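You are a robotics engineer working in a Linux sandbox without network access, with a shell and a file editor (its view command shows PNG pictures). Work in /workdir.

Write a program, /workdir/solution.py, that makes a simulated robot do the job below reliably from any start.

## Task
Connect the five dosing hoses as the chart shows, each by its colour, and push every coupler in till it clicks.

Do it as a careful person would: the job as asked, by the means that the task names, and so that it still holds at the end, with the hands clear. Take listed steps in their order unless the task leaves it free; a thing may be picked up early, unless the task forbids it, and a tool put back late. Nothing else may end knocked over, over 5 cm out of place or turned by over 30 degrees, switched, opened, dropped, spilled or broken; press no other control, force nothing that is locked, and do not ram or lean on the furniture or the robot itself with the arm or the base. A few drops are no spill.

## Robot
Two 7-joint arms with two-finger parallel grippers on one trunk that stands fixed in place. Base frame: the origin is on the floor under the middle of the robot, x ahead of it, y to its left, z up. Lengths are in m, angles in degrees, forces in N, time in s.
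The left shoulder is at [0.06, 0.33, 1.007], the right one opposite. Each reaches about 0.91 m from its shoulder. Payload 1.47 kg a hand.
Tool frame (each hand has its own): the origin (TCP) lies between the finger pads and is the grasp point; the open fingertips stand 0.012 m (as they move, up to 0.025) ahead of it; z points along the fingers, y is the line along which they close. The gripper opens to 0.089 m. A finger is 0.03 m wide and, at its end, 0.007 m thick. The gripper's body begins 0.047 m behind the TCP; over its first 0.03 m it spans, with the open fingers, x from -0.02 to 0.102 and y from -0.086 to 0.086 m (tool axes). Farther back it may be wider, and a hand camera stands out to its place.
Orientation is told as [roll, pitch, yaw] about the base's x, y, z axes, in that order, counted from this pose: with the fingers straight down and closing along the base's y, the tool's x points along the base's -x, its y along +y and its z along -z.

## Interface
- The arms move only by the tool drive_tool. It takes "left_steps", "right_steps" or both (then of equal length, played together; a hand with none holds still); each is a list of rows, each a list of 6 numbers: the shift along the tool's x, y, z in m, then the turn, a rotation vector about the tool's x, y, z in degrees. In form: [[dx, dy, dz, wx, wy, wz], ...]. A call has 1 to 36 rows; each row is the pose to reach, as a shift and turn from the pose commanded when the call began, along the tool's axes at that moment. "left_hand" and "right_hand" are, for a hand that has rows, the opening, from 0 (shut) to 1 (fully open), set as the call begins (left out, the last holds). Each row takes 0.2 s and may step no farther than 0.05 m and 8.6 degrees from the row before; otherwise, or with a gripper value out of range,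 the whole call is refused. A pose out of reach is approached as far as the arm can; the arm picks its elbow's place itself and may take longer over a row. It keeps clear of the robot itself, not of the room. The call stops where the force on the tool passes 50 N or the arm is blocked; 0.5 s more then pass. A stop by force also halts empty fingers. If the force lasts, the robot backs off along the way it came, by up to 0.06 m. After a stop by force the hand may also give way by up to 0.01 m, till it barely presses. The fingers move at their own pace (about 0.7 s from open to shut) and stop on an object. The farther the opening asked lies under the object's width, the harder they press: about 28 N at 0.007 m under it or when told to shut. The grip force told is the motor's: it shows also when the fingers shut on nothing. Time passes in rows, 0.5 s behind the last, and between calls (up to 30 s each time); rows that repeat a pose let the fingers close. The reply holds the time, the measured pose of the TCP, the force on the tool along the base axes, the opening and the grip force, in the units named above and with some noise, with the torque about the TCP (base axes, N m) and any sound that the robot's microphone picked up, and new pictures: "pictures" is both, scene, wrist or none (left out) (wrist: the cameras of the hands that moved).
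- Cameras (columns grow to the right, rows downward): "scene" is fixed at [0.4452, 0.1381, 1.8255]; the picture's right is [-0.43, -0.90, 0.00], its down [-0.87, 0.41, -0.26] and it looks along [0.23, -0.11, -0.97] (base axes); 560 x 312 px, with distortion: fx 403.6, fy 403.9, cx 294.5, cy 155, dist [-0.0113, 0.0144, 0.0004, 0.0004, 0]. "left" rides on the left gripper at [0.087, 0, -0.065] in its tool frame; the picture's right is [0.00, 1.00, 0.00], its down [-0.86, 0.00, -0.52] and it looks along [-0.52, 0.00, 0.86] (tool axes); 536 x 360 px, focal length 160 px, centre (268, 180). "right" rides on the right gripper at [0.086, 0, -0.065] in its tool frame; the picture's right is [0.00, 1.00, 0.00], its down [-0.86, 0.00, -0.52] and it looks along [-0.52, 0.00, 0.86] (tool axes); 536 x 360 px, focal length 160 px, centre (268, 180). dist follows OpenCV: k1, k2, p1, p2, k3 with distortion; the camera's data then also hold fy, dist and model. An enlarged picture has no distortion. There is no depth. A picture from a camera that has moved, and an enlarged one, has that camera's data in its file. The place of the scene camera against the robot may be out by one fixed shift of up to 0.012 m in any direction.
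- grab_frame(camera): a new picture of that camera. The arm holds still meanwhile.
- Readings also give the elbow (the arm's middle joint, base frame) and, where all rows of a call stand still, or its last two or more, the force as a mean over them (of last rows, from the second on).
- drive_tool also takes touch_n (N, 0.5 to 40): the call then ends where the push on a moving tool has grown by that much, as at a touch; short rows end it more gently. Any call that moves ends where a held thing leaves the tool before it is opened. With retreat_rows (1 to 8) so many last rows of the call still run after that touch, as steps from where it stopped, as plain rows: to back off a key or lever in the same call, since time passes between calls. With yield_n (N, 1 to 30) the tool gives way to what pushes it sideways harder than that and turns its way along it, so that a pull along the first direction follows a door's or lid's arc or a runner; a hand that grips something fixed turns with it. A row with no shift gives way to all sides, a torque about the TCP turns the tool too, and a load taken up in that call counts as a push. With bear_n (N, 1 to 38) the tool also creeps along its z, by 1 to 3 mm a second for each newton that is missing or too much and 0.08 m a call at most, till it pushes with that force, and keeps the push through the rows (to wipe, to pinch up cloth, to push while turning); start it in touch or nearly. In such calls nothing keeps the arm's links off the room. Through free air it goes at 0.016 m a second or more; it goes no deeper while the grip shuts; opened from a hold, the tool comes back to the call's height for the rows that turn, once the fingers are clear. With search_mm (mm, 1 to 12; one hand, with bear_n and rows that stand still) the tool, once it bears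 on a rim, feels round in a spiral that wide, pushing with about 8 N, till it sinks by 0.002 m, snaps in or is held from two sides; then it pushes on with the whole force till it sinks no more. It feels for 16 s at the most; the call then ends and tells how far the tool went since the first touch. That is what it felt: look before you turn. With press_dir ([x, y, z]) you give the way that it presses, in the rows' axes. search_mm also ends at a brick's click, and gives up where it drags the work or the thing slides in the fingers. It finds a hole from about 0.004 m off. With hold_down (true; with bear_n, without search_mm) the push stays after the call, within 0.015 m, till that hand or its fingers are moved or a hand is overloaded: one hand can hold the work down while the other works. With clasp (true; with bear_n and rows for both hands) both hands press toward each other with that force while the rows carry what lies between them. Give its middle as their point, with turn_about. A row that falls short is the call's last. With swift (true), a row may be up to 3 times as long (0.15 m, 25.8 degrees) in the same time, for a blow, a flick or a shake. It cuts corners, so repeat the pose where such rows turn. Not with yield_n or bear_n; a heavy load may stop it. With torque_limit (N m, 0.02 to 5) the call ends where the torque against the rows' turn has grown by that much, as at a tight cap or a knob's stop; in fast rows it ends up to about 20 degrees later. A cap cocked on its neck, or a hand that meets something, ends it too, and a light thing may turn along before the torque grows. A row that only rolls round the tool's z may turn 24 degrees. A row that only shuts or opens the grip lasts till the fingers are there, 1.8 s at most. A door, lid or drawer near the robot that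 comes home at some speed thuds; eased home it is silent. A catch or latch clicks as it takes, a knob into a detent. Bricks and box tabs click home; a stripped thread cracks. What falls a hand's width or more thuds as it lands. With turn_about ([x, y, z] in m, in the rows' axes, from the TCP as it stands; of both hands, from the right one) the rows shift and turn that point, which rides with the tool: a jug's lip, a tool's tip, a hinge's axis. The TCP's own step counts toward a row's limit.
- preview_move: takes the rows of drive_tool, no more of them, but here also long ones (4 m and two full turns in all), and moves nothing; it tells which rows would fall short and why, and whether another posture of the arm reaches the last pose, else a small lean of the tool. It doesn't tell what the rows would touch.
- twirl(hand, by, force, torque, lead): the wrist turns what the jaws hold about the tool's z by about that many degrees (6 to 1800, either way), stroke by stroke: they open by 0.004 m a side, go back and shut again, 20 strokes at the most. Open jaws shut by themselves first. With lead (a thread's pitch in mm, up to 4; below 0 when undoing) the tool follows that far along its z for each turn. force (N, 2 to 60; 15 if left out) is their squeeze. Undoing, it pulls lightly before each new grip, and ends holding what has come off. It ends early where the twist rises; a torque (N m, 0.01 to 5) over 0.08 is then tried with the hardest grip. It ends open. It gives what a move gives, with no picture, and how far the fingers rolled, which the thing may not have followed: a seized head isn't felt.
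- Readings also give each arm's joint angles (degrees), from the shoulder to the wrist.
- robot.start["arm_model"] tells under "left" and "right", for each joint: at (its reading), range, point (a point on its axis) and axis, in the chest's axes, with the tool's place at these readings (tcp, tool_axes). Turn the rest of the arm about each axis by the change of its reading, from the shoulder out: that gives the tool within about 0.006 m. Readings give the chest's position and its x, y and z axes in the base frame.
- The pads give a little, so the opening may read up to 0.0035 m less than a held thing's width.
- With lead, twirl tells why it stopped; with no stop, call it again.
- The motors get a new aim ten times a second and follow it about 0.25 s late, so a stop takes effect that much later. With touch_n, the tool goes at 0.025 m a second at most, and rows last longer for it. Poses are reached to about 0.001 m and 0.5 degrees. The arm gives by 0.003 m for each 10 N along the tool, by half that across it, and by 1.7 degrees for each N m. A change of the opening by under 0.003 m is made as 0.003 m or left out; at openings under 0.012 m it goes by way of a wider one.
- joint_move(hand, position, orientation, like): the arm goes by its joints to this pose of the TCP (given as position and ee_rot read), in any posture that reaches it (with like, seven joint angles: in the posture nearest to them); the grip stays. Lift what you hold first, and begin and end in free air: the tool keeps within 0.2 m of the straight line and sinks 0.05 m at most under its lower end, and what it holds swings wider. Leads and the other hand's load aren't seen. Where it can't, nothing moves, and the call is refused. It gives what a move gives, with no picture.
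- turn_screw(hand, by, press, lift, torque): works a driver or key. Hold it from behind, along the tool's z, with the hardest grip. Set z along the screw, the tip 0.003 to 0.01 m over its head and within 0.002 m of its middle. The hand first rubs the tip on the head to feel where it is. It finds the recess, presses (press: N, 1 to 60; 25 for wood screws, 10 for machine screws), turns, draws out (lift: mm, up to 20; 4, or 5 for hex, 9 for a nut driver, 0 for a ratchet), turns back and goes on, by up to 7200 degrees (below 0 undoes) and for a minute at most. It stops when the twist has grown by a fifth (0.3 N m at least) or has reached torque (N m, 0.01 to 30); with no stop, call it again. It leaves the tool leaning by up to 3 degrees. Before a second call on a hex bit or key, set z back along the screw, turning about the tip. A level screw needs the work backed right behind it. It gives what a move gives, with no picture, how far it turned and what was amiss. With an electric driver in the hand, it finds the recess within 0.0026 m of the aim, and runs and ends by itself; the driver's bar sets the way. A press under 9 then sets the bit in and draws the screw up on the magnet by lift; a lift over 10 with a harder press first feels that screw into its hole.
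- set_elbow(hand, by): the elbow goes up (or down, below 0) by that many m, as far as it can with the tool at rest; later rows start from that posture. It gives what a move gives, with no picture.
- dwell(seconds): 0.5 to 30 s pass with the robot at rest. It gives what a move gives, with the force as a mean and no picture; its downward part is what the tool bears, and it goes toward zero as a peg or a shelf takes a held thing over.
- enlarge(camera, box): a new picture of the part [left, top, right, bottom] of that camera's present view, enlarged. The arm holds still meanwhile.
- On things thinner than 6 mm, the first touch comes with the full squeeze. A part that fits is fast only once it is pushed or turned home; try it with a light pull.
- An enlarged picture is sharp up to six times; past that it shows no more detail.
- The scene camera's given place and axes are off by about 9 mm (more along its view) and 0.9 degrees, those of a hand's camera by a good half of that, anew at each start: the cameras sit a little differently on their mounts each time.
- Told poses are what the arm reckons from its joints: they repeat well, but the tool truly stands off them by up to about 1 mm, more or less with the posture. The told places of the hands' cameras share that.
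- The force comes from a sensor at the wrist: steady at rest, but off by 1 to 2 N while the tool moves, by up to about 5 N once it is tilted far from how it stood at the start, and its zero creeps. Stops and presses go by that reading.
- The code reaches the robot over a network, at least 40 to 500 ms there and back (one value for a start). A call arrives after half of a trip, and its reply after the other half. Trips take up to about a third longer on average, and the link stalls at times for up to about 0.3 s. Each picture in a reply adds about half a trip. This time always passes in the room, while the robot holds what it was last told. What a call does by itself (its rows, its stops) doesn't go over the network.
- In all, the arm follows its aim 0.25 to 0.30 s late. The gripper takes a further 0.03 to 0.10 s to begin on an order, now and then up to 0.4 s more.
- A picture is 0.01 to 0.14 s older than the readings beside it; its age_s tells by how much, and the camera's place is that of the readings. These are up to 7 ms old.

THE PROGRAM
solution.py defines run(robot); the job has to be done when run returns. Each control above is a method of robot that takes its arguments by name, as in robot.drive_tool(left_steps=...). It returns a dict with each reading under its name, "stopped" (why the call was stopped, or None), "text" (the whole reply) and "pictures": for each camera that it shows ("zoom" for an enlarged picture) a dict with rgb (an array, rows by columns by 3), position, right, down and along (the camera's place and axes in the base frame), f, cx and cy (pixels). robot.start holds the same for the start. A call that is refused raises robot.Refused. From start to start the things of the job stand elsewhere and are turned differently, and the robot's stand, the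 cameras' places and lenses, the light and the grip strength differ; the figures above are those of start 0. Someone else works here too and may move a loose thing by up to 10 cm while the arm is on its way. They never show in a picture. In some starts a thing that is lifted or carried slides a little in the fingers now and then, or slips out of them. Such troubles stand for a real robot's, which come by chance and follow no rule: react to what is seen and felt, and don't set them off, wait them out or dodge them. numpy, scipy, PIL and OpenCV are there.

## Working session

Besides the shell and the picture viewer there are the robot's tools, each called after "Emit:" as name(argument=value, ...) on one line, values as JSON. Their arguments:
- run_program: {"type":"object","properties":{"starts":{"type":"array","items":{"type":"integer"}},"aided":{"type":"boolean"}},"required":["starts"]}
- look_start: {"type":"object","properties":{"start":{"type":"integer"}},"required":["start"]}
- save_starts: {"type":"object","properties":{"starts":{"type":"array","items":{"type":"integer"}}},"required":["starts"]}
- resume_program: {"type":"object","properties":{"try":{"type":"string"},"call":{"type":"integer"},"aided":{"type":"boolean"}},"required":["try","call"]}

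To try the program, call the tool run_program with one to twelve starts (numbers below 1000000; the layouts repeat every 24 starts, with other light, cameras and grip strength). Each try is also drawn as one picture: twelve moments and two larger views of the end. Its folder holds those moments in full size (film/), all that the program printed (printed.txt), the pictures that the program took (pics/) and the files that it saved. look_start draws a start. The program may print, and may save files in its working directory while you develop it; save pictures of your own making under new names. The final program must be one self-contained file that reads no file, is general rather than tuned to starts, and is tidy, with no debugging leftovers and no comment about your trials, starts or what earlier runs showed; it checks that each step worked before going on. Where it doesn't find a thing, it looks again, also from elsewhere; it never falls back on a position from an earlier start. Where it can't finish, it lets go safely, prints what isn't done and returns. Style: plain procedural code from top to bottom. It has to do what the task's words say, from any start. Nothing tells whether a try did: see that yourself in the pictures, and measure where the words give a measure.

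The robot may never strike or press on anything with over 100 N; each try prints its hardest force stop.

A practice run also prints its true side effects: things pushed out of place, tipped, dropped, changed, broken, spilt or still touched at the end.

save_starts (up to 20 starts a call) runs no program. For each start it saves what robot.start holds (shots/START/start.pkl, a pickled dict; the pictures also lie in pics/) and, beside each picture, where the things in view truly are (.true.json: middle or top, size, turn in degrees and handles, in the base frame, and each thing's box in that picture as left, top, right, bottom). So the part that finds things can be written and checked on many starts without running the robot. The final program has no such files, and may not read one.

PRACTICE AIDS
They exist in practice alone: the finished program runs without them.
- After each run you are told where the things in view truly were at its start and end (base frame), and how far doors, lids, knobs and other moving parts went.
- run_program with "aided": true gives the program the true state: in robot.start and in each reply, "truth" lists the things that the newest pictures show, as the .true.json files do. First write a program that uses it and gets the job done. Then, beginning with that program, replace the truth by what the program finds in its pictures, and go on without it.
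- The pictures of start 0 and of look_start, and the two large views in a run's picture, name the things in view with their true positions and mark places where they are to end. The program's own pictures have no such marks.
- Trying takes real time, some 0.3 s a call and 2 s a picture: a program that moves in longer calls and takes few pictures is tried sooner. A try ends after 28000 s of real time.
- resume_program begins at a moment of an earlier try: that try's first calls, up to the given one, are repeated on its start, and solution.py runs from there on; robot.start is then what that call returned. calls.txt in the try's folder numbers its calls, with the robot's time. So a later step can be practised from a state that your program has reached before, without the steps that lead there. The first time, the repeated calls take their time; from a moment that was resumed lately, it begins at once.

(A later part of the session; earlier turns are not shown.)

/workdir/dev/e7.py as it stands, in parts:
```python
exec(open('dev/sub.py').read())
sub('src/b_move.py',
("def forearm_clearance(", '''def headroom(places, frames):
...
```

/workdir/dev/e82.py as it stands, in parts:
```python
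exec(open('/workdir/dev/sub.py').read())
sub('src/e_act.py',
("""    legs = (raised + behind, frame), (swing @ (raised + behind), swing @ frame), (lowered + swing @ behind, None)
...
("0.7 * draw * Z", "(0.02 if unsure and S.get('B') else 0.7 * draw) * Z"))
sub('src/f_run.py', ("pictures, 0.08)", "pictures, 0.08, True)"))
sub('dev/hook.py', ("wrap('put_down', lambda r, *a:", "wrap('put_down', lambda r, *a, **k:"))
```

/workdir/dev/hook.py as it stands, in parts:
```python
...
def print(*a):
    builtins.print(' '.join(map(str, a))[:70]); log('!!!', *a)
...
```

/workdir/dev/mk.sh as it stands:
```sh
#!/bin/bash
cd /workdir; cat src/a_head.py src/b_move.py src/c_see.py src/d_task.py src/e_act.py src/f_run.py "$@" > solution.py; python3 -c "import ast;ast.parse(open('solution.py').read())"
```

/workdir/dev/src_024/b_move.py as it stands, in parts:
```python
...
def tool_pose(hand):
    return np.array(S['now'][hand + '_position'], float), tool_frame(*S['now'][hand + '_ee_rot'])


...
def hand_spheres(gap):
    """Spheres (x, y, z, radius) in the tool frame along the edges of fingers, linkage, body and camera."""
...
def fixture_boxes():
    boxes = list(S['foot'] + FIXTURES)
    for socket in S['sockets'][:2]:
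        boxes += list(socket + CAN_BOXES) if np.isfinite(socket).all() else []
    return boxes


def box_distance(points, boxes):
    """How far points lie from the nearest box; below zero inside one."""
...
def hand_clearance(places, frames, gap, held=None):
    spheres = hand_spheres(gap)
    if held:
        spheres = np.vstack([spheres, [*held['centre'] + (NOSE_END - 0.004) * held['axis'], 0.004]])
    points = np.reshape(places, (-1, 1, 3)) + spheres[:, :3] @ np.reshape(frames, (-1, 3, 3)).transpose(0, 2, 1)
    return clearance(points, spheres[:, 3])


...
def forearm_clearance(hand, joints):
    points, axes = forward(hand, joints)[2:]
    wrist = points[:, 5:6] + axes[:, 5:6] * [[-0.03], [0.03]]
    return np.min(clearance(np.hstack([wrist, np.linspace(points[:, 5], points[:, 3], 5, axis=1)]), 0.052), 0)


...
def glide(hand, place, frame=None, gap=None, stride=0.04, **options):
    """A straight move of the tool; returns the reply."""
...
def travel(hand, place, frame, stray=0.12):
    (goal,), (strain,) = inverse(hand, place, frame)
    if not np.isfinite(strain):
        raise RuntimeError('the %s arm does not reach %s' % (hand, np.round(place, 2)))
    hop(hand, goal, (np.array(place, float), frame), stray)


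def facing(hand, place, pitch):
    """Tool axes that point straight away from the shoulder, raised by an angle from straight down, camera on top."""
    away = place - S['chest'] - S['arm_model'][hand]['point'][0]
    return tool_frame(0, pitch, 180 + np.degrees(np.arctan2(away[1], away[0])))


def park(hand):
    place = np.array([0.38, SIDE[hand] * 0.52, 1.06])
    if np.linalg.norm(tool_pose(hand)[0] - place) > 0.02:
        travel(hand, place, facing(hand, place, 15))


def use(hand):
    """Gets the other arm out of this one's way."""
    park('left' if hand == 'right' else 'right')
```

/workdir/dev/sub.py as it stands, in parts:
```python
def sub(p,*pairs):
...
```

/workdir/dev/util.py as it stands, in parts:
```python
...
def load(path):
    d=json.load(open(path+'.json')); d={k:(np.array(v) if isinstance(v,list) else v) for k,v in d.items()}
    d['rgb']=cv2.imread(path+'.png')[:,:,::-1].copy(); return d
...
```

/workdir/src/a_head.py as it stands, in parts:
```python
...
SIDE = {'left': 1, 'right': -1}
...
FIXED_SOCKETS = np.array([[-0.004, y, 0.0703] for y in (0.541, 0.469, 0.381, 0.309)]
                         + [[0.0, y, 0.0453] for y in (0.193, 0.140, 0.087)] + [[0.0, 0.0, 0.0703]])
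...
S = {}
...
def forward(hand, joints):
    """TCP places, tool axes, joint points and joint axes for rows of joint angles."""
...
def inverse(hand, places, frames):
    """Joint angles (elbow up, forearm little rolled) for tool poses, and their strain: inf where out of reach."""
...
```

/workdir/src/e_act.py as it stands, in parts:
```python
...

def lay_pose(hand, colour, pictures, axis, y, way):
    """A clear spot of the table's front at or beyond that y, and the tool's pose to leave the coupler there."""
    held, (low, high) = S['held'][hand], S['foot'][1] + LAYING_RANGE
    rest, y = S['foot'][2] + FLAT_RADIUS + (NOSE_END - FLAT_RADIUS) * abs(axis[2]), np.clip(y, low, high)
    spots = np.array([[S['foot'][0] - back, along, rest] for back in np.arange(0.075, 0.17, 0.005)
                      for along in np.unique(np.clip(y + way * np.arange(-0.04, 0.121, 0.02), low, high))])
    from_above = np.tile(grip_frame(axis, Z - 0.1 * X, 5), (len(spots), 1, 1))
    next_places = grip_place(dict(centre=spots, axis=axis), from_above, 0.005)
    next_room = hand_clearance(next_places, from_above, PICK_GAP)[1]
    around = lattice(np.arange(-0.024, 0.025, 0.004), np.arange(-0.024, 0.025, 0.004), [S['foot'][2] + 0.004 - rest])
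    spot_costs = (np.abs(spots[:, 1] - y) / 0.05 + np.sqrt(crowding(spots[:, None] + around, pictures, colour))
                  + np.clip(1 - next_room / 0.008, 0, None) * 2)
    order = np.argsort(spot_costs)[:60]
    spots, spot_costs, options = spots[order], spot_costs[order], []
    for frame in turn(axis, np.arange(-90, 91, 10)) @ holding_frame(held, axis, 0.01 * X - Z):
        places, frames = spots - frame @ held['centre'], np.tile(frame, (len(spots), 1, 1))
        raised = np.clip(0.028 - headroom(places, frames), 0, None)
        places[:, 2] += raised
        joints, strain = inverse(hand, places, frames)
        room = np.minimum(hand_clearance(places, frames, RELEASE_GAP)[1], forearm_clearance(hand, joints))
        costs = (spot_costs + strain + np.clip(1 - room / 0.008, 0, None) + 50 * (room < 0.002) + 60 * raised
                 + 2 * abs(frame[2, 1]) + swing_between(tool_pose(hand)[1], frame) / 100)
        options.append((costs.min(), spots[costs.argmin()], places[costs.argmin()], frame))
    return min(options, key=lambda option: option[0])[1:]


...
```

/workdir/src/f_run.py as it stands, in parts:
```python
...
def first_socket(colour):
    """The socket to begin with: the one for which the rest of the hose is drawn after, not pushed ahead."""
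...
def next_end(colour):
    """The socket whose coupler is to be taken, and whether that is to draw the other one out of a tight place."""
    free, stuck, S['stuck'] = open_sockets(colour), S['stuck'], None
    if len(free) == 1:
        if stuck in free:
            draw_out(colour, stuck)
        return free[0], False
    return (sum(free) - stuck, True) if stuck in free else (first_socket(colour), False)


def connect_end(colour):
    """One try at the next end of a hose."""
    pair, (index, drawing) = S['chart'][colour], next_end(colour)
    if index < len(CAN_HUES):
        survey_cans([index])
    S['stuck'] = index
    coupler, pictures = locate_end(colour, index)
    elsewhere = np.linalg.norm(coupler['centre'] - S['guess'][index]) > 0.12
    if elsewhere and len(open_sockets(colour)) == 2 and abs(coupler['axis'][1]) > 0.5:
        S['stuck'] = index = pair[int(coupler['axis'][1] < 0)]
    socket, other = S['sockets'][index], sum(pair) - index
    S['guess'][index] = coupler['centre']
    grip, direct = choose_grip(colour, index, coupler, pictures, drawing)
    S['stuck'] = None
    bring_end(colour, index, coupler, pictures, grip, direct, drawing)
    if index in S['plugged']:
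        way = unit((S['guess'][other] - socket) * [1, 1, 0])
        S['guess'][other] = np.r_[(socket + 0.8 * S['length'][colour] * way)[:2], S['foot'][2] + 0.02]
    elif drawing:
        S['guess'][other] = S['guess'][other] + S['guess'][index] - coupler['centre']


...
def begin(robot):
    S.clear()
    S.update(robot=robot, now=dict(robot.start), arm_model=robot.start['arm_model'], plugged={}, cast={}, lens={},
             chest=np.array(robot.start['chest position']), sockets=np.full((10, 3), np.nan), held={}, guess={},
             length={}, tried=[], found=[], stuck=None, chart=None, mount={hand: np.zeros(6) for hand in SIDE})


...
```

```bash
cd /workdir && cat > dev/t73.py <<'E'
exec(open('/workdir/dev/lib.py').read())
st=pickle.load(open('/workdir/shots/2/start.pkl','rb'))
class R:
    start=st; Refused=type('Refused',(Exception,),{})
begin(R)
S['foot']=np.array([0.7293,-0.4661,0.74]); S['sockets'][:2]=[[0.7244,0.3383,0.896],[0.7832,0.2102,0.896]]; S['sockets'][2:]=S['foot']+FIXED_SOCKETS
q=np.array([-20,20,14,134,3,-4,-12.])
place=np.array([0.38,0.52,1.06]); goal=inverse('left',place,facing('left',place,15))[0][0]
path=np.linspace(q,goal,15); pl,fr=forward('left',path)[:2]
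print(goal); print(pl); print(hand_clearance(pl,fr,0.03)); print(forearm_clearance('left',path)); print(fr[0])
sp=hand_spheres(0.03); pts=pl[0]+sp[:,:3]@fr[0].T
d=box_distance(pts,fixture_boxes())-sp[:,3]; print(sp[d.argmin()],pts[d.argmin()],d.min())
E
python3 dev/t73.py
```

```text
[-30.682  -33.1855  -0.0011 136.313    0.0041  61.8748  -0.0094]
[[0.6176 0.3861 0.8204]
 [0.6112 0.4031 0.8391]
 [0.6028 0.4195 0.858 ]
 [0.5926 0.4352 0.877 ]
 [0.5805 0.4499 0.896 ]
 [0.5667 0.4635 0.9149]
 [0.5512 0.476  0.9336]
 [0.534  0.4871 0.9519]
 [0.5154 0.4967 0.9697]
 [0.4954 0.5048 0.9869]
 [0.4742 0.5113 1.0034]
 [0.4519 0.5161 1.0191]
 [0.4287 0.5191 1.0338]
 [0.4047 0.5205 1.0474]
 [0.38   0.52   1.06  ]]
(array([0.0513, 0.0698, 0.0885, 0.1075, 0.1264, 0.1453, 0.164 , 0.1825, 0.2013, 0.2213, 0.2421, 0.2634, 0.285 , 0.3066, 0.3272]), array([ 0.0094, -0.0066, -0.0224, -0.0237, -0.0169, -0.0269, -0.0248, -0.0074,  0.0103,  0.0276,  0.0444,  0.0651,  0.0867,  0.1075,  0.1302]))
[0.0518 0.0632 0.0799 0.0999 0.1222 0.1458 0.1696 0.1928 0.2162 0.2388 0.2616 0.2846 0.3076 0.3304 0.353 ]
[[ 0.8585 -0.0144  0.5127]
 [-0.0127 -0.9999 -0.0068]
 [ 0.5127 -0.0007 -0.8586]]
[-0.019  -0.0659 -0.045   0.002 ] [0.5792 0.4525 0.8494] 0.009370919906864063
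```

```bash
cd /workdir && python3 - <<'E'
import sys; sys.path.insert(0,'dev')
from sub import sub
sub('src/b_move.py',
 ("""    if np.linalg.norm(tool_pose(hand)[0] - place) > 0.02:
        travel(hand, place, facing(hand, place, 15))
""","""    try:
        if np.linalg.norm(tool_pose(hand)[0] - place) > 0.02:
            travel(hand, place, facing(hand, place, 15))
    except RuntimeError:
        glide(hand, tool_pose(hand)[0] + [-0.03, 0, 0.12])
        travel(hand, place, facing(hand, place, 15))
"""),
 ("""def park(hand):
""","""def park(hand):
    \"\"\"Draws a hand back to its own side; where that way is barred, it rises first.\"\"\"
"""))
sub('src/e_act.py',
 ("def lay_pose(hand, colour, pictures, axis, y, way):","def lay_pose(hand, colour, pictures, axis, y, way, outward):"),
 ("""                  + np.clip(1 - next_room / 0.008, 0, None) * 2)
""","""                  + np.clip(1 - next_room / 0.008, 0, None) * 2 + 20 * outward * spots[:, 0])
"""),
 ("lay_pose(hand, colour, pictures, axis, y, way)\n    glide","lay_pose(hand, colour, pictures, axis, y, way, draw > 0.1)\n    glide"))
sub('src/f_run.py',
 ("""    return (sum(free) - stuck, True) if stuck in free else (first_socket(colour), False)
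""","""    return (sum(free) - stuck, stuck not in S['drawn']) if stuck in free else (first_socket(colour), False)
"""),
 ("""    elif drawing:
        S['guess'][other] =""","""    elif drawing:
        S['drawn'].append(other)
        S['guess'][other] ="""),
 ("length={}, tried=[], found=[], stuck=None, chart=None, mount={hand: np.zeros(6) for hand in SIDE})",
  "length={}, tried=[], found=[], drawn=[], stuck=None, chart=None,\n             mount={hand: np.zeros(6) for hand in SIDE})"))
E
awk 'length>120' src/*.py; cat dev/drop.py; cat src/c_see.py
```

```text
# test only: lets the coupler fall at chosen moments
import random as _random
_set_nose, _carry = set_nose, carry
DROPPED = {}
def _drop(hand, where):
    rng = S.setdefault('rng', _random.Random(int(1e4 * abs(S['foot'][1])) + int(1e5 * abs(S['mount']['left'][0]))))
    key = (S['colour'], len(open_sockets(S['colour'])), where)
    if key not in DROPPED and sum(DROPPED.values()) < 4:
        DROPPED[key] = rng.random() < (0.3 if S['colour'] in ('blue', 'yellow') else 0.12)
        if DROPPED[key]:
            log('!!! TEST DROP', key, held_coupler(hand)['centre'])
            set_gap(hand, 0.026); set_gap(hand, 0)
            raise RuntimeError('test drop')
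def set_nose(hand, socket):
    idle = _set_nose(hand, socket + 0.008 * Z) if False else None
    held = S['held'][hand]
    key = (S['colour'], len(open_sockets(S['colour'])), 'socket')
    if key not in DROPPED:
        frame, tip = plug_frame(hand, socket, held)[0], held['centre'] + NOSE_END * held['axis']
        glide(hand, socket - frame @ tip + [-0.005, 0, 0.012], frame, stride=0.02)
        _drop(hand, 'socket')
    return _set_nose(hand, socket)
def carry(hand, *a):
    _carry(hand, *a)
    _drop(hand, 'stop')
LIMIT = 2200


# ---------------------------------------------------------------- pictures

def project(picture, points):
    offset = np.asarray(points, float) - picture['position']
    depth = np.maximum(offset @ picture['along'], 1e-3)
    return np.stack([picture['cx'] - 0.5 + picture['f'] * (offset @ picture['right']) / depth,
                     picture['cy'] - 0.5 + picture['f'] * (offset @ picture['down']) / depth], -1)


def rays(picture, pixels):
    """Directions through pixels, each one metre deep along the view."""
    slopes = (np.asarray(pixels, float) + 0.5 - [picture['cx'], picture['cy']]) / picture['f']
    return picture['along'] + slopes[..., :1] * picture['right'] + slopes[..., 1:] * picture['down']


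def on_level(picture, pixels, height):
    ray = rays(picture, pixels)
    return picture['position'] + ray * (height - picture['position'][2]) / np.minimum(ray[..., 2:], -1e-3)


def sample(image, pixels):
    """Values of an image at pixels, zero outside of it."""
    return ndimage.map_coordinates(image, [pixels[..., 1], pixels[..., 0]], order=1, output=np.float32)


def in_view(picture, point, margin=5):
    size = np.array(picture['rgb'].shape[1::-1])
    return bool(np.all(np.abs(project(picture, point) - size / 2) < size / 2 - margin))


def remounted(picture, offset):
    """The picture with its camera shifted and turned on its mount."""
    axes = np.column_stack([picture['right'], picture['down'], picture['along']])
    right, down, along = (axes @ Rot.from_rotvec(offset[3:]).as_matrix()).T
    return dict(picture, position=picture['position'] + axes @ offset[:3], right=right, down=down, along=along)


def rejointed(picture, offsets):
    """The picture with each joint of its arm turned by a small angle."""
    points, axes = picture['joints']
    rot = Rot.from_rotvec(offsets @ axes).as_matrix()
    return dict(picture, position=picture['position'] + offsets @ np.cross(axes, picture['position'] - points),
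                **{key: rot @ picture[key] for key in ('right', 'down', 'along')})


def colour_cast(rgb):
    pixels = rgb[::4, ::4].reshape(-1, 3).astype(np.float32) + 1
    greys = pixels[(pixels.max(1) > 110) & (pixels.max(1) < 246) & (pixels.min(1) > 0.75 * pixels.max(1))]
    return np.median(greys / greys.mean(1, keepdims=True), 0) if len(greys) > 100 else np.ones(3, np.float32)


def wide_picture(hand, corrected=True):
    picture = dict(S['robot'].grab_frame(camera=hand)['pictures'][hand], hand=hand)
    S['cast'][hand] = picture['cast'] = colour_cast(picture['rgb'])
    S['lens'][hand] = picture, tool_pose(hand)
    picture['joints'] = [part[0] for part in forward(hand, S['now'][hand + '_joint angles'])[2:]]
    return remounted(picture, S['mount'][hand]) if corrected else picture


def close_picture(hand, point, zoom):
    """An enlarged picture around a point in the room."""
    last, (old_place, old_frame) = S['lens'][hand]
    place, frame = tool_pose(hand)
    column, row = project(remounted(last, S['mount'][hand]), old_place + old_frame @ frame.T @ (point - place))
    height, width = last['rgb'].shape[:2]
    left = int(np.clip(column - width / zoom / 2, 0, width - width / zoom))
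    top = int(np.clip(row - height / zoom / 2, 0, height - height / zoom))
    reply = S['robot'].enlarge(camera=hand, box=[left, top, left + int(width / zoom), top + int(height / zoom)])
    return remounted(dict(reply['pictures']['zoom'], hand=hand, cast=S['cast'][hand]), S['mount'][hand])


def colour_mask(picture, hues):
    if 'hsv' not in picture:
        balanced = cv2.GaussianBlur(picture['rgb'] / (255 * picture['cast']), (0, 0), 0.6).astype(np.float32)
        picture['hsv'] = cv2.cvtColor(balanced, cv2.COLOR_RGB2HSV)
    hue, saturation, value = np.moveaxis(picture['hsv'], 2, 0)
    return ((hue - hues[0]) % 360 < hues[1] - hues[0]) & (saturation > 0.29) & (saturation * value > 0.05)


def patch(picture, point, size=200, grain=0.0005):
    """The picture redrawn as if its camera looked straight at a point, with a fixed size of pixel there."""
    along = unit(point - picture['position'])
    right = unit(np.cross(picture['down'], along))
    view = dict(position=picture['position'], along=along, right=right, down=np.cross(along, right), cx=size / 2,
                cy=size / 2, f=np.linalg.norm(point - picture['position']) / grain, grain=grain, cast=picture['cast'])
    pixels = project(picture, view['position'] + rays(view, np.moveaxis(np.mgrid[:size, :size][::-1], 0, 2)))
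    return dict(view, rgb=cv2.remap(picture['rgb'], pixels.astype(np.float32), None, cv2.INTER_CUBIC))


# ---------------------------------------------------------------- sockets

def socket_pixels(picture, height, low, high):
    """Pixels and scores of small dark or glinting discs on a level, between two corners on it."""
    xs, ys = np.meshgrid(np.arange(low[0], high[0], 0.001), np.arange(low[1], high[1], 0.001), indexing='ij')
    pixels = project(picture, np.stack([xs, ys, np.full_like(xs, height)], -1)).astype(np.float32)
    grey = cv2.remap(picture['rgb'], pixels, None, cv2.INTER_CUBIC).max(2).astype(np.float32)
    core, soft = cv2.GaussianBlur(grey, (0, 0), 1.4), cv2.GaussianBlur(grey, (0, 0), 0.8)
    ring = np.stack([np.roll(soft, np.round(7 * np.array([np.cos(t), np.sin(t)])).astype(int), (0, 1))
                     for t in np.arange(12) * np.pi / 6])
    darkest, usual, brightest = ring.min(0), np.median(ring, 0), ring.max(0)
    contrast = np.maximum(darkest - core, core - brightest) - 0.3 * (brightest - darkest)
    score = contrast / (np.maximum(usual, core) + 25)
    peaks = (score == ndimage.maximum_filter(score, 9)) & (score > 0.12)
    di, dj = np.mgrid[-6:7, -6:7]
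    found = []
    for i, j in np.argwhere(peaks[8:-8, 8:-8]) + 8:
        share = (grey[i - 6:i + 7, j - 6:j + 7] - usual[i, j]) / (core[i, j] - usual[i, j])
        weight = np.clip(share - 0.35, 0, 0.5) * (di ** 2 + dj ** 2 <= 36) + 1e-9
        shift = 0.001 * np.array([(weight * di).sum(), (weight * dj).sum()]) / weight.sum()
        spot = np.array([xs[i, j] + shift[0], ys[i, j] + shift[1], height])
        if angle_between(picture['position'] - spot, Z) < 60:
            found.append([*project(picture, spot), score[i, j]])
    return np.reshape(found, (-1, 3))


def likely_foot(pictures, spots):
    """The place of the water point's foot that most of the spots in the pictures vote for, or None."""
    best = (0, None)
    for height in np.arange(0.70, 0.785, 0.01):
        feet = np.vstack([on_level(picture, pixels, height + socket[2]) - socket
                          for picture, pixels in zip(pictures, spots) for socket in FIXED_SOCKETS])
        votes = [np.exp(-np.sum((feet - foot) ** 2, 1) / 0.009 ** 2).sum() for foot in feet]
        if votes and max(votes) > best[0]:
            best = max(votes), feet[np.argmax(votes)]
    return best[1]


def fit_station(pictures, spots, foot, mounts):
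    """Moves the row of sockets, the cameras on their mounts and the joints till the sockets fall on spots."""
    def unpack(values):
        mounts, offsets = {'left': values[4:10], 'right': values[17:23]}, {'left': values[10:17], 'right': values[23:]}
        views = [rejointed(remounted(view, mounts[view['hand']]), offsets[view['hand']]) for view in pictures]
        return values[:3] + FIXED_SOCKETS @ turn(Z, np.degrees(values[3])).T, mounts, views

    def misses(values):
        sockets, _, views = unpack(values)
        seen = np.ravel([(project(views[k], sockets[i]) - pixel) / 0.3 for k, i, pixel in sights])
        return np.r_[np.sign(seen) * np.sqrt(2 * np.hypot(1, seen) - 2), values[3:] / spread]

    spread = np.r_[0.005, np.tile([0.005, 0.005, 0.008] + [0.007] * 3 + [0.001] * 7, 2)]
    values = np.r_[foot, 0, mounts['left'], np.zeros(7), mounts['right'], np.zeros(7)]
    for tolerance in (0.016, 0.008, 0.004, 0.002):
        sockets, _, views = unpack(values)
        sights = []
        for k, i in np.ndindex(len(views), len(sockets)):
            gaps = np.linalg.norm(on_level(views[k], spots[k], sockets[i, 2]) - sockets[i], axis=1)
            if len(gaps) and gaps.min() < tolerance:
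                sights.append((k, i, spots[k][gaps.argmin()]))
        result = least_squares(misses, values, x_scale=0.001, ftol=1e-4, max_nfev=30)
        values = result.x
    sockets, mounts, _ = unpack(values)
    return dict(foot=values[:3], sockets=sockets, mounts=mounts, sights=sights, merit=4 * len(sights) - result.cost,
                plausible=np.abs(values[3:] / spread).max() < 4)


def locate_station(pictures):
    """Finds the row of fixed sockets in uncorrected pictures, and with it how the last one's camera sits."""
    spots = [socket_pixels(picture, 0.8, (0.6, -0.7), (0.9, 0.45))[:, :2] for picture in pictures]
    hand, fits = pictures[-1]['hand'], []
    for shift in (0.0, -0.012, 0.012):
        mounts = dict(S['mount'], **{hand: np.r_[0, 0, shift, 0, 0, 0]})
        foot = likely_foot([remounted(picture, mounts[picture['hand']]) for picture in pictures], spots)
        if foot is None:
            return False
        fits.append(fit_station(pictures, spots, foot, mounts))
    best = max(fits, key=lambda fit: fit['merit'])
    seen_by = np.bincount([k for k, _, _ in best['sights']], minlength=len(pictures))
    good_views = sum(picture['hand'] == hand and count >= 2 for picture, count in zip(pictures, seen_by))
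    if not best['plausible'] or len({i for _, i, _ in best['sights']}) < 7 or good_views < 3:
        return False
    S['foot'], S['sockets'][2:], S['mount'] = best['foot'], best['sockets'], best['mounts']
    return True


def can_socket(picture, index):
    """The socket in the white cap of a can, or None."""
    height, foot = S['foot'][2] + CAN_HEIGHT, S['foot']
    paint = colour_mask(picture, CAN_HUES[index]).astype(np.float32)
    white = (picture['hsv'][..., 1] < 0.22).astype(np.float32) * (picture['hsv'][..., 2] > 0.35)
    circle = turn(Z, np.arange(0, 360, 15.0)) @ X
    best = (0.0, None)
    for *pixel, score in socket_pixels(picture, height, foot[:2] + [-0.2, 0.45], foot[:2] + [0.25, 1.0]):
        spot = on_level(picture, pixel, height)
        cap = sample(white, project(picture, spot + 0.015 * circle)).mean()
        can = sample(paint, project(picture, spot + 0.036 * circle - 0.022 * Z)).mean()
        if cap > 0.8 and can > 0.4 and score > best[0]:
            best = score, spot
    return best[1]


# ---------------------------------------------------------------- the chart

def chart_headings(picture):
    """For the largest blue patches ahead, one of which heads the chart: the pixel under it and its width."""
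    blue = colour_mask(picture, HUES['blue'])[:len(picture['rgb']) // 2].astype(np.uint8)
    patches = cv2.connectedComponentsWithStats(cv2.morphologyEx(blue, cv2.MORPH_CLOSE, np.ones((3, 3))))[2][1:]
    return [((left + width / 2, top + width / 2), width)
            for left, top, width, _, _ in sorted(patches, key=lambda stats: -stats[4])[:2] if width > 40]


def read_chart(picture):
    """For each colour its two sockets, counted from the left: the chart's lines as they leave the row of terminals."""
    labels = sum((k + 1) * colour_mask(picture, hues).astype(np.uint8) for k, hues in enumerate(HUES.values()))
    height, width = labels.shape
    votes = {}
    for slope in np.arange(-0.4, 0.4, 0.012):
        sheared = cv2.warpAffine(labels, np.array([[1, 0, 0], [-slope, 1, slope * width / 2]]), (width, height),
                                 flags=cv2.INTER_NEAREST)
        for row in sheared[np.all([(sheared == k + 1).any(1) for k in range(len(HUES))], 0)]:
            edges = np.flatnonzero(np.diff(row, prepend=0, append=0))
            strokes = [(row[a], (a + b) / 2) for a, b in zip(edges[:-1], edges[1:]) if row[a] and 2 <= b - a <= 12]
            for k in range(len(strokes) - 9):
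                colours, columns = zip(*strokes[k:k + 10])
                gaps = np.diff(columns)
                if all(colours.count(c) == 2 for c in colours) and gaps.max() < 2 * gaps.min():
                    votes[colours] = votes.get(colours, 0) + 1
    order = max(votes, key=votes.get, default=None)
    if order is None or votes[order] < max(4, 0.8 * sum(votes.values())):
        return None
    return {colour: [i for i, c in enumerate(order) if c == k + 1] for k, colour in enumerate(HUES)}


# ---------------------------------------------------------------- couplers

def ring(radius, along, count=6):
    angles = np.arange(count) * 2 * np.pi / count
    return np.column_stack([radius * np.cos(angles), radius * np.sin(angles), np.full(count, along)])


BODY = np.vstack([ring(radius, along) for along, radius in HEXAGON])
FERRULE = np.vstack([ring(0.005, BODY_BACK, 8), ring(0.0045, FERRULE_END, 8)])
NOSE = np.vstack([ring(0.0038, BODY_FRONT, 8), ring(0.0038, NOSE_END, 8)])
HOSE_STUB = np.vstack([ring(0.003, FERRULE_END, 8), ring(0.003, FERRULE_END - 0.016, 8)])


def axes_along(axis):
    """Axes for a coupler, the last toward its nose."""
    across = unit(np.cross(Z + 1e-6 * X, axis))
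    return np.column_stack([np.cross(across, axis), across, axis])


def coupler_patch(picture, centre, colour):
    view = patch(picture, centre)
    mask = cv2.morphologyEx(colour_mask(view, HUES[colour]).astype(np.uint8), cv2.MORPH_CLOSE, np.ones((3, 3)))
    inside, outside = (cv2.distanceTransform(m, cv2.DIST_L2, 5) for m in (mask, 1 - mask))
    depth = np.clip(inside - outside + 0.5 - mask, -30, 30) * view['grain']
    return dict(view, mask=mask > 0, depth=cv2.GaussianBlur(depth, (0, 0), 1))


def silhouette(view, centre, axes, parts):
    """An image of convex parts of a coupler, painted in the given order with the given values."""
    image = np.zeros(view['mask'].shape, np.uint8)
    for corners, value in parts:
        outline = cv2.convexHull(np.round(8 * project(view, centre + corners @ axes.T)).astype(np.int32))
        cv2.fillConvexPoly(image, outline, value, shift=3)
    return image


def likeness(view, centre, axes):
    """How well a coupler so placed explains the colour in and just around its outline, from 0 to 1."""
    parts = [(NOSE, 0), (BODY, 1), (FERRULE, 0), (HOSE_STUB, 1)]
    drawn = silhouette(view, centre, axes, parts if axes[:, 2] @ view['along'] > 0 else parts[::-1])
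    around = cv2.dilate(drawn, np.ones((15, 15), np.uint8)) > 0
    return (view['mask'] & (drawn > 0)).sum() / max(1, ((view['mask'] & around) | (drawn > 0)).sum())


def outline_points(view, centre, axes):
    """Points of the hexagon, in its own axes, that lie on its free outline."""
    hull = BODY[cv2.convexHull(project(view, centre + BODY @ axes.T).astype(np.float32), returnPoints=False)[:, 0]]
    points = np.vstack([np.linspace(a, b, 2 + int(np.linalg.norm(b - a) / 0.004))[:-1]
                        for a, b in zip(hull, np.roll(hull, -1, 0))])
    behind = axes[:, 2] @ view['along'] > 0
    cover = silhouette(view, centre, axes, [(FERRULE, 1), (HOSE_STUB, 1)] if behind else [(NOSE, 1), (HOSE_STUB, 1)])
    return points[sample(cv2.dilate(cover, np.ones((3, 3), np.uint8)), project(view, centre + points @ axes.T)) < 0.5]


def placed(centre, axes, **more):
    return dict(centre=centre, axes=axes, axis=axes[:, 2], **more)


def fit_outline(views, centre, axis):
    """Moves a coupler till its outline lies on the edge of its colour."""
    def moved(values):
        return centre + values[:3], Rot.from_rotvec(values[3:]).as_matrix() @ axes_along(axis)

    def misses(values):
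        place, turned = moved(values)
        edges = np.concatenate([sample(view['depth'], project(view, place + points @ turned.T))
                                for view, points in zip(views, outlines)]) / 0.0006
        return np.r_[np.sign(edges) * np.sqrt(np.log1p(edges ** 2)), values[:3] / 0.01, values[3:] / 0.7]

    def slopes(values):
        return np.column_stack([(misses(values + step) - misses(values - step)) / (2 * step.sum())
                                for step in np.diag([1e-4] * 3 + [6e-3] * 3)])

    values = np.zeros(6)
    for _ in range(3):
        outlines = [outline_points(view, *moved(values)) for view in views]
        values = least_squares(misses, values, slopes, x_scale=[0.001] * 3 + [0.06] * 3, max_nfev=8).x
    return placed(*moved(values), match=np.mean([likeness(view, *moved(values)) for view in views]))


@lru_cache
def edge_marks():
    """Points on the edges of a coupler, in its own axes, and the way the edge runs at each."""
    rims = [*BODY.reshape(4, 6, 3)[1:], *(ring(radius, along, 14) for along, radius in ROUND_RIMS)]
    lines = [*zip(BODY[:12], BODY[6:18]), *(line for rim in rims for line in zip(rim, np.roll(rim, 1, 0)))]
    marks = [(point, unit(b - a)) for a, b in lines
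             for point in np.linspace(a, b, 3 + 2 * int(np.linalg.norm(b - a) / 0.0028))[1::2]]
    return np.transpose(marks, (1, 0, 2))


def visible_marks(view, centre, axes):
    """The marks that the coupler itself does not hide."""
    points, ways = edge_marks()
    sights = points + np.geomspace(0.0005, 0.035, 14)[:, None, None] * unit((view['position'] - centre) @ axes - points)
    to_flats = np.abs(sights[..., :2] @ ring(CORNER_RADIUS / FLAT_RADIUS, 0, 12)[1:6:2, :2].T).max(-1)
    on_hexagon = (sights[..., 2] > BODY_BACK) & (sights[..., 2] < BODY_FRONT)
    outward = np.where(on_hexagon, to_flats, np.linalg.norm(sights[..., :2], axis=-1))
    seen = (outward > np.interp(sights[..., 2], *PROFILE.T) - 0.00005).all(0)
    return points[seen], ways[seen]


def edge_image(view):
    """For each pixel the direction of its edge as a tensor, faint edges made as strong as sharp ones."""
    image = np.log(cv2.GaussianBlur(view['rgb'].astype(np.float32), (0, 0), 1) + 25)
    across, down = (cv2.Sobel(image, -1, *way, scale=1 / 8) for way in ((1, 0), (0, 1)))
    tensor = np.dstack([(down * down).sum(2), -2 * (across * down).sum(2), (across * across).sum(2)])
    return tensor / (cv2.dilate(tensor[..., 0] + tensor[..., 2], np.ones((5, 5))) + 0.008 ** 2)[..., None]


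def edge_support(view, image, centres, axes):
    """For rows of like poses, how much of the coupler's edges lies on edges of the picture."""
    points, ways = visible_marks(view, centres.mean(0), axes.mean(0))
    points, ways = centres[:, None] + points @ axes.transpose(0, 2, 1), ways @ axes.transpose(0, 2, 1)
    pixels = project(view, points)
    dx, dy = np.moveaxis(project(view, points + view['grain'] * ways) - pixels, 2, 0)
    tensor, length = cv2.remap(image, pixels.astype(np.float32), None, cv2.INTER_LINEAR), np.hypot(dx, dy) + 1e-6
    along = tensor[..., 0] * dx * dx + tensor[..., 1] * dx * dy + tensor[..., 2] * dy * dy
    return (along / length - 0.15 * length).sum(1)


def fit_edges(pictures, colour, coupler, trust_axes, shifts, turns):
    """Moves a coupler till its edges lie on those in the pictures; shifts and turns tell how far it may well be off."""
    views = [patch(picture, coupler['centre'], 260, 0.0003) for picture in pictures]
    images = [edge_image(view) for view in views]
    stages = [[cv2.GaussianBlur(image, (0, 0), blur) for image in images] for blur in np.geomspace(1.5, 0.4, 8)]
    random, fits = np.random.default_rng(len(S['tried'])), []
    for roll in range(0, 60, 10):
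        values = random.normal(size=(2000, 7)) * random.choice([1, 1, 2], (2000, 1))
        for stage in stages:
            centres = coupler['centre'] + values[:, :3] * shifts @ trust_axes.T
            axes = (Rot.from_rotvec(values[:, 3:6] * turns @ trust_axes.T, degrees=True).as_matrix()
                    @ coupler['axes'] @ turn(Z, roll + 3 * values[:, 6]))
            merits = sum(edge_support(view, image, centres, axes) for view, image in zip(views, stage))
            merits = (merits - 0.1 * (values[:, :6] ** 2).sum(1)) / len(views)
            order = np.argsort(-merits)[:10]
            scatter = random.multivariate_normal(np.zeros(7), 0.3 * np.cov(values[order].T) + 0.003 * np.eye(7), 110)
            values = np.vstack([values[order], np.tile(values[order], (11, 1)) + scatter])
        top = order[:5]
        fits.append(placed(centres[top].mean(0), Rot.from_matrix(axes[top]).mean().as_matrix(), edges=merits.max()))
    best = max(fits, key=lambda fit: fit['edges'])
    views = [coupler_patch(picture, best['centre'], colour) for picture in pictures]
    return dict(best, match=np.mean([likeness(view, best['centre'], best['axes']) for view in views]))


def certainty(fit):
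    """How well edges and colour together bear a fit out: about 1.7 for a coupler in plain view, under 1 for none."""
    return fit['edges'] / 40 + fit['match']


def outline_fits(pictures, colour, centre):
    """Rough poses of a coupler of this colour near a point, from pictures taken at different places, the best first."""
    views = [coupler_patch(picture, centre, colour) for picture in pictures]
    steps = np.arange(150) + 0.5
    heights = 1 - 2 * steps / len(steps)
    ways = np.column_stack([*(np.sqrt(1 - heights ** 2) * [np.cos(2.4 * steps), np.sin(2.4 * steps)]), heights])
    scores = np.array([sum(likeness(view, centre + 0.003 * way, axes_along(way)) for view in views) for way in ways])
    first = ways[scores.argmax()]
    second = ways[np.where(angle_between(ways, first) > 50, scores, 0).argmax()]
    fits = [fit_outline(views, centre + 0.003 * way, way) for way in (first, second)]
    return sorted(fits, key=lambda fit: -fit['match'])


def measure_coupler(pictures, colour, centre):
    """The pose of a coupler of this colour near a point, from enlarged pictures."""
    rough = outline_fits(pictures, colour, centre)
    fits = [fit_edges(pictures, colour, fit, np.eye(3), [0.0008] * 3, [3.5] * 3) for fit in rough
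            if fit['match'] > max(0.5, rough[0]['match'] - 0.12)]
    return max(fits, key=lambda fit: fit['edges'], default=dict(rough[0], edges=0))


def thick_spots(picture, colour):
    """Pixels where this colour is thicker than a hose and thinner than a can, with half the thickness in pixels."""
    mask = cv2.resize(colour_mask(picture, HUES[colour]).astype(np.uint8), None, fx=2, fy=2)
    thickness = cv2.distanceTransform(cv2.morphologyEx(mask, cv2.MORPH_CLOSE, np.ones((3, 3))), cv2.DIST_L2, 5) / 2
    expected = FLAT_RADIUS * picture['f'] / (picture['position'][2] - S['foot'][2])
    smooth = cv2.GaussianBlur(thickness ** 2, (0, 0), 1.6 * expected)
    peaks = (smooth == cv2.dilate(smooth, np.ones((int(4 * expected),) * 2))) & (smooth > 0)
    peaks = np.argwhere(peaks & (thickness > 0.3 * expected) & (thickness < 3 * expected))
    return (peaks[:, ::-1] - 0.5) / 2, thickness[peaks[:, 0], peaks[:, 1]]


def could_be_loose(point):
    low, high = S['foot'] + TABLE
    return (np.all(point > low - [0.08, 0.06, 0.05]) and np.all(point < high + [-0.2, 0.02, 0.22])
            and box_distance(point, fixture_boxes()) > 0.002
            and all(np.linalg.norm(point - S['sockets'][i] - 0.016 * Z) > 0.014 for i in S['plugged']))


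def coupler_spots(pictures, colour, wanted):
    """Wanted places where pictures from at least two sides show a lump of this colour, the best seen first."""
    spots = [(k, ray, half / picture['f']) for k, picture in enumerate(pictures)
             for pixels, halves in [thick_spots(picture, colour)] for ray, half in zip(rays(picture, pixels), halves)]
    crossings = []
    for n, (k, ray, half) in enumerate(spots):
        for j, other, other_half in spots[:n]:
            if j != k and 12 < angle_between(ray, other) < 110:
                eye, other_eye = pictures[k]['position'], pictures[j]['position']
                depths = np.linalg.lstsq(np.column_stack([ray, -other]), other_eye - eye, rcond=None)[0]
                a, b, radii = eye + depths[0] * ray, other_eye + depths[1] * other, depths * [half, other_half]
                if np.linalg.norm(a - b) < 0.007 and 0.0048 < radii.min() and radii.max() < 0.014:
                    crossings.append((a + b) / 2)
    crossings = np.reshape([point for point in crossings if wanted(point)], (-1, 3))
    found = []
    while len(crossings):
        close = np.linalg.norm(crossings[:, None] - crossings, axis=2) < 0.01
        found.append(np.median(crossings[close[close.sum(1).argmax()]], 0))
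        crossings = crossings[np.linalg.norm(crossings - found[-1], axis=1) > 0.02]
    return found


def hose_places(pictures, colour, start):
    """Places where every picture shows a thin line of this colour, with its way from a start; the farthest first."""
    points = S['foot'] + lattice(*(np.arange(low, high, 0.004) for low, high in ((-0.2, 0.13), (-0.1, 0.95), (0, 0.3))))
    for picture in pictures:
        lines = cv2.morphologyEx(colour_mask(picture, HUES[colour]).astype(np.uint8), cv2.MORPH_TOPHAT, np.ones((9, 9)))
        points = points[sample(lines, project(picture, points)) > 0.3]
    points, places = points[box_distance(points, fixture_boxes()) > 0.004], []
    for point in points:
        near = points[np.linalg.norm(points - point, axis=1) < 0.02]
        if len(near) > 8 and all(np.linalg.norm(point - place['centre']) > 0.02 for place in places):
            _, spreads, (way, _, _) = np.linalg.svd(near - near.mean(0), full_matrices=False)
            if spreads[0] > max(2.5 * spreads[1], 0.009 * np.sqrt(len(near))):
                places.append(placed(near.mean(0), axes_along(way * np.copysign(1, way @ (point - start)))))
    return sorted(places, key=lambda place: -np.linalg.norm(place['centre'] - start))
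```

```bash
cd /workdir && for r in 1 5 6 7 9 11; do echo == $r; grep '!!!\|=== DRAW' runs/035_start$r/log.txt | grep -v "test drop" | cut -c1-170 | head -20; done
```

```text
== 1
 196.8 !!! purple no loose purple coupler was found
 226.8 !!! purple no loose purple coupler was found
== 5
 462.1 !!! purple the fingers have no room at the purple coupler
== 6
 483.3 !!! purple the right arm met something: stopped (right hand): the held thing left the tool; the commanded pose is now the measured one
 742.4 !!! purple the fingers met something beside it
 759.0 !!! purple the fingers missed it
 765.0 !!! purple the fingers have no room at the purple coupler
 786.3 !!! purple the fingers met something beside it
== 7
 115.9 !!! green the fingers met something beside it
 277.6 !!! purple the fingers met something beside it
 351.6 !!! yellow the left hand met something: stopped in row 4 (left hand): the held thing left the tool; the commanded pose is now the measured one
 578.4 !!! yellow the fingers met something beside it
== 9
== 11
 293.5 !!! purple the fingers missed it
 334.0 !!! purple the fingers met something beside it
 797.1 !!! purple the coupler did not come up with the fingers
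```

```bash
cd /workdir && dev/mk.sh dev/hook.py dev/drop.py
```

```text
(no output)
```

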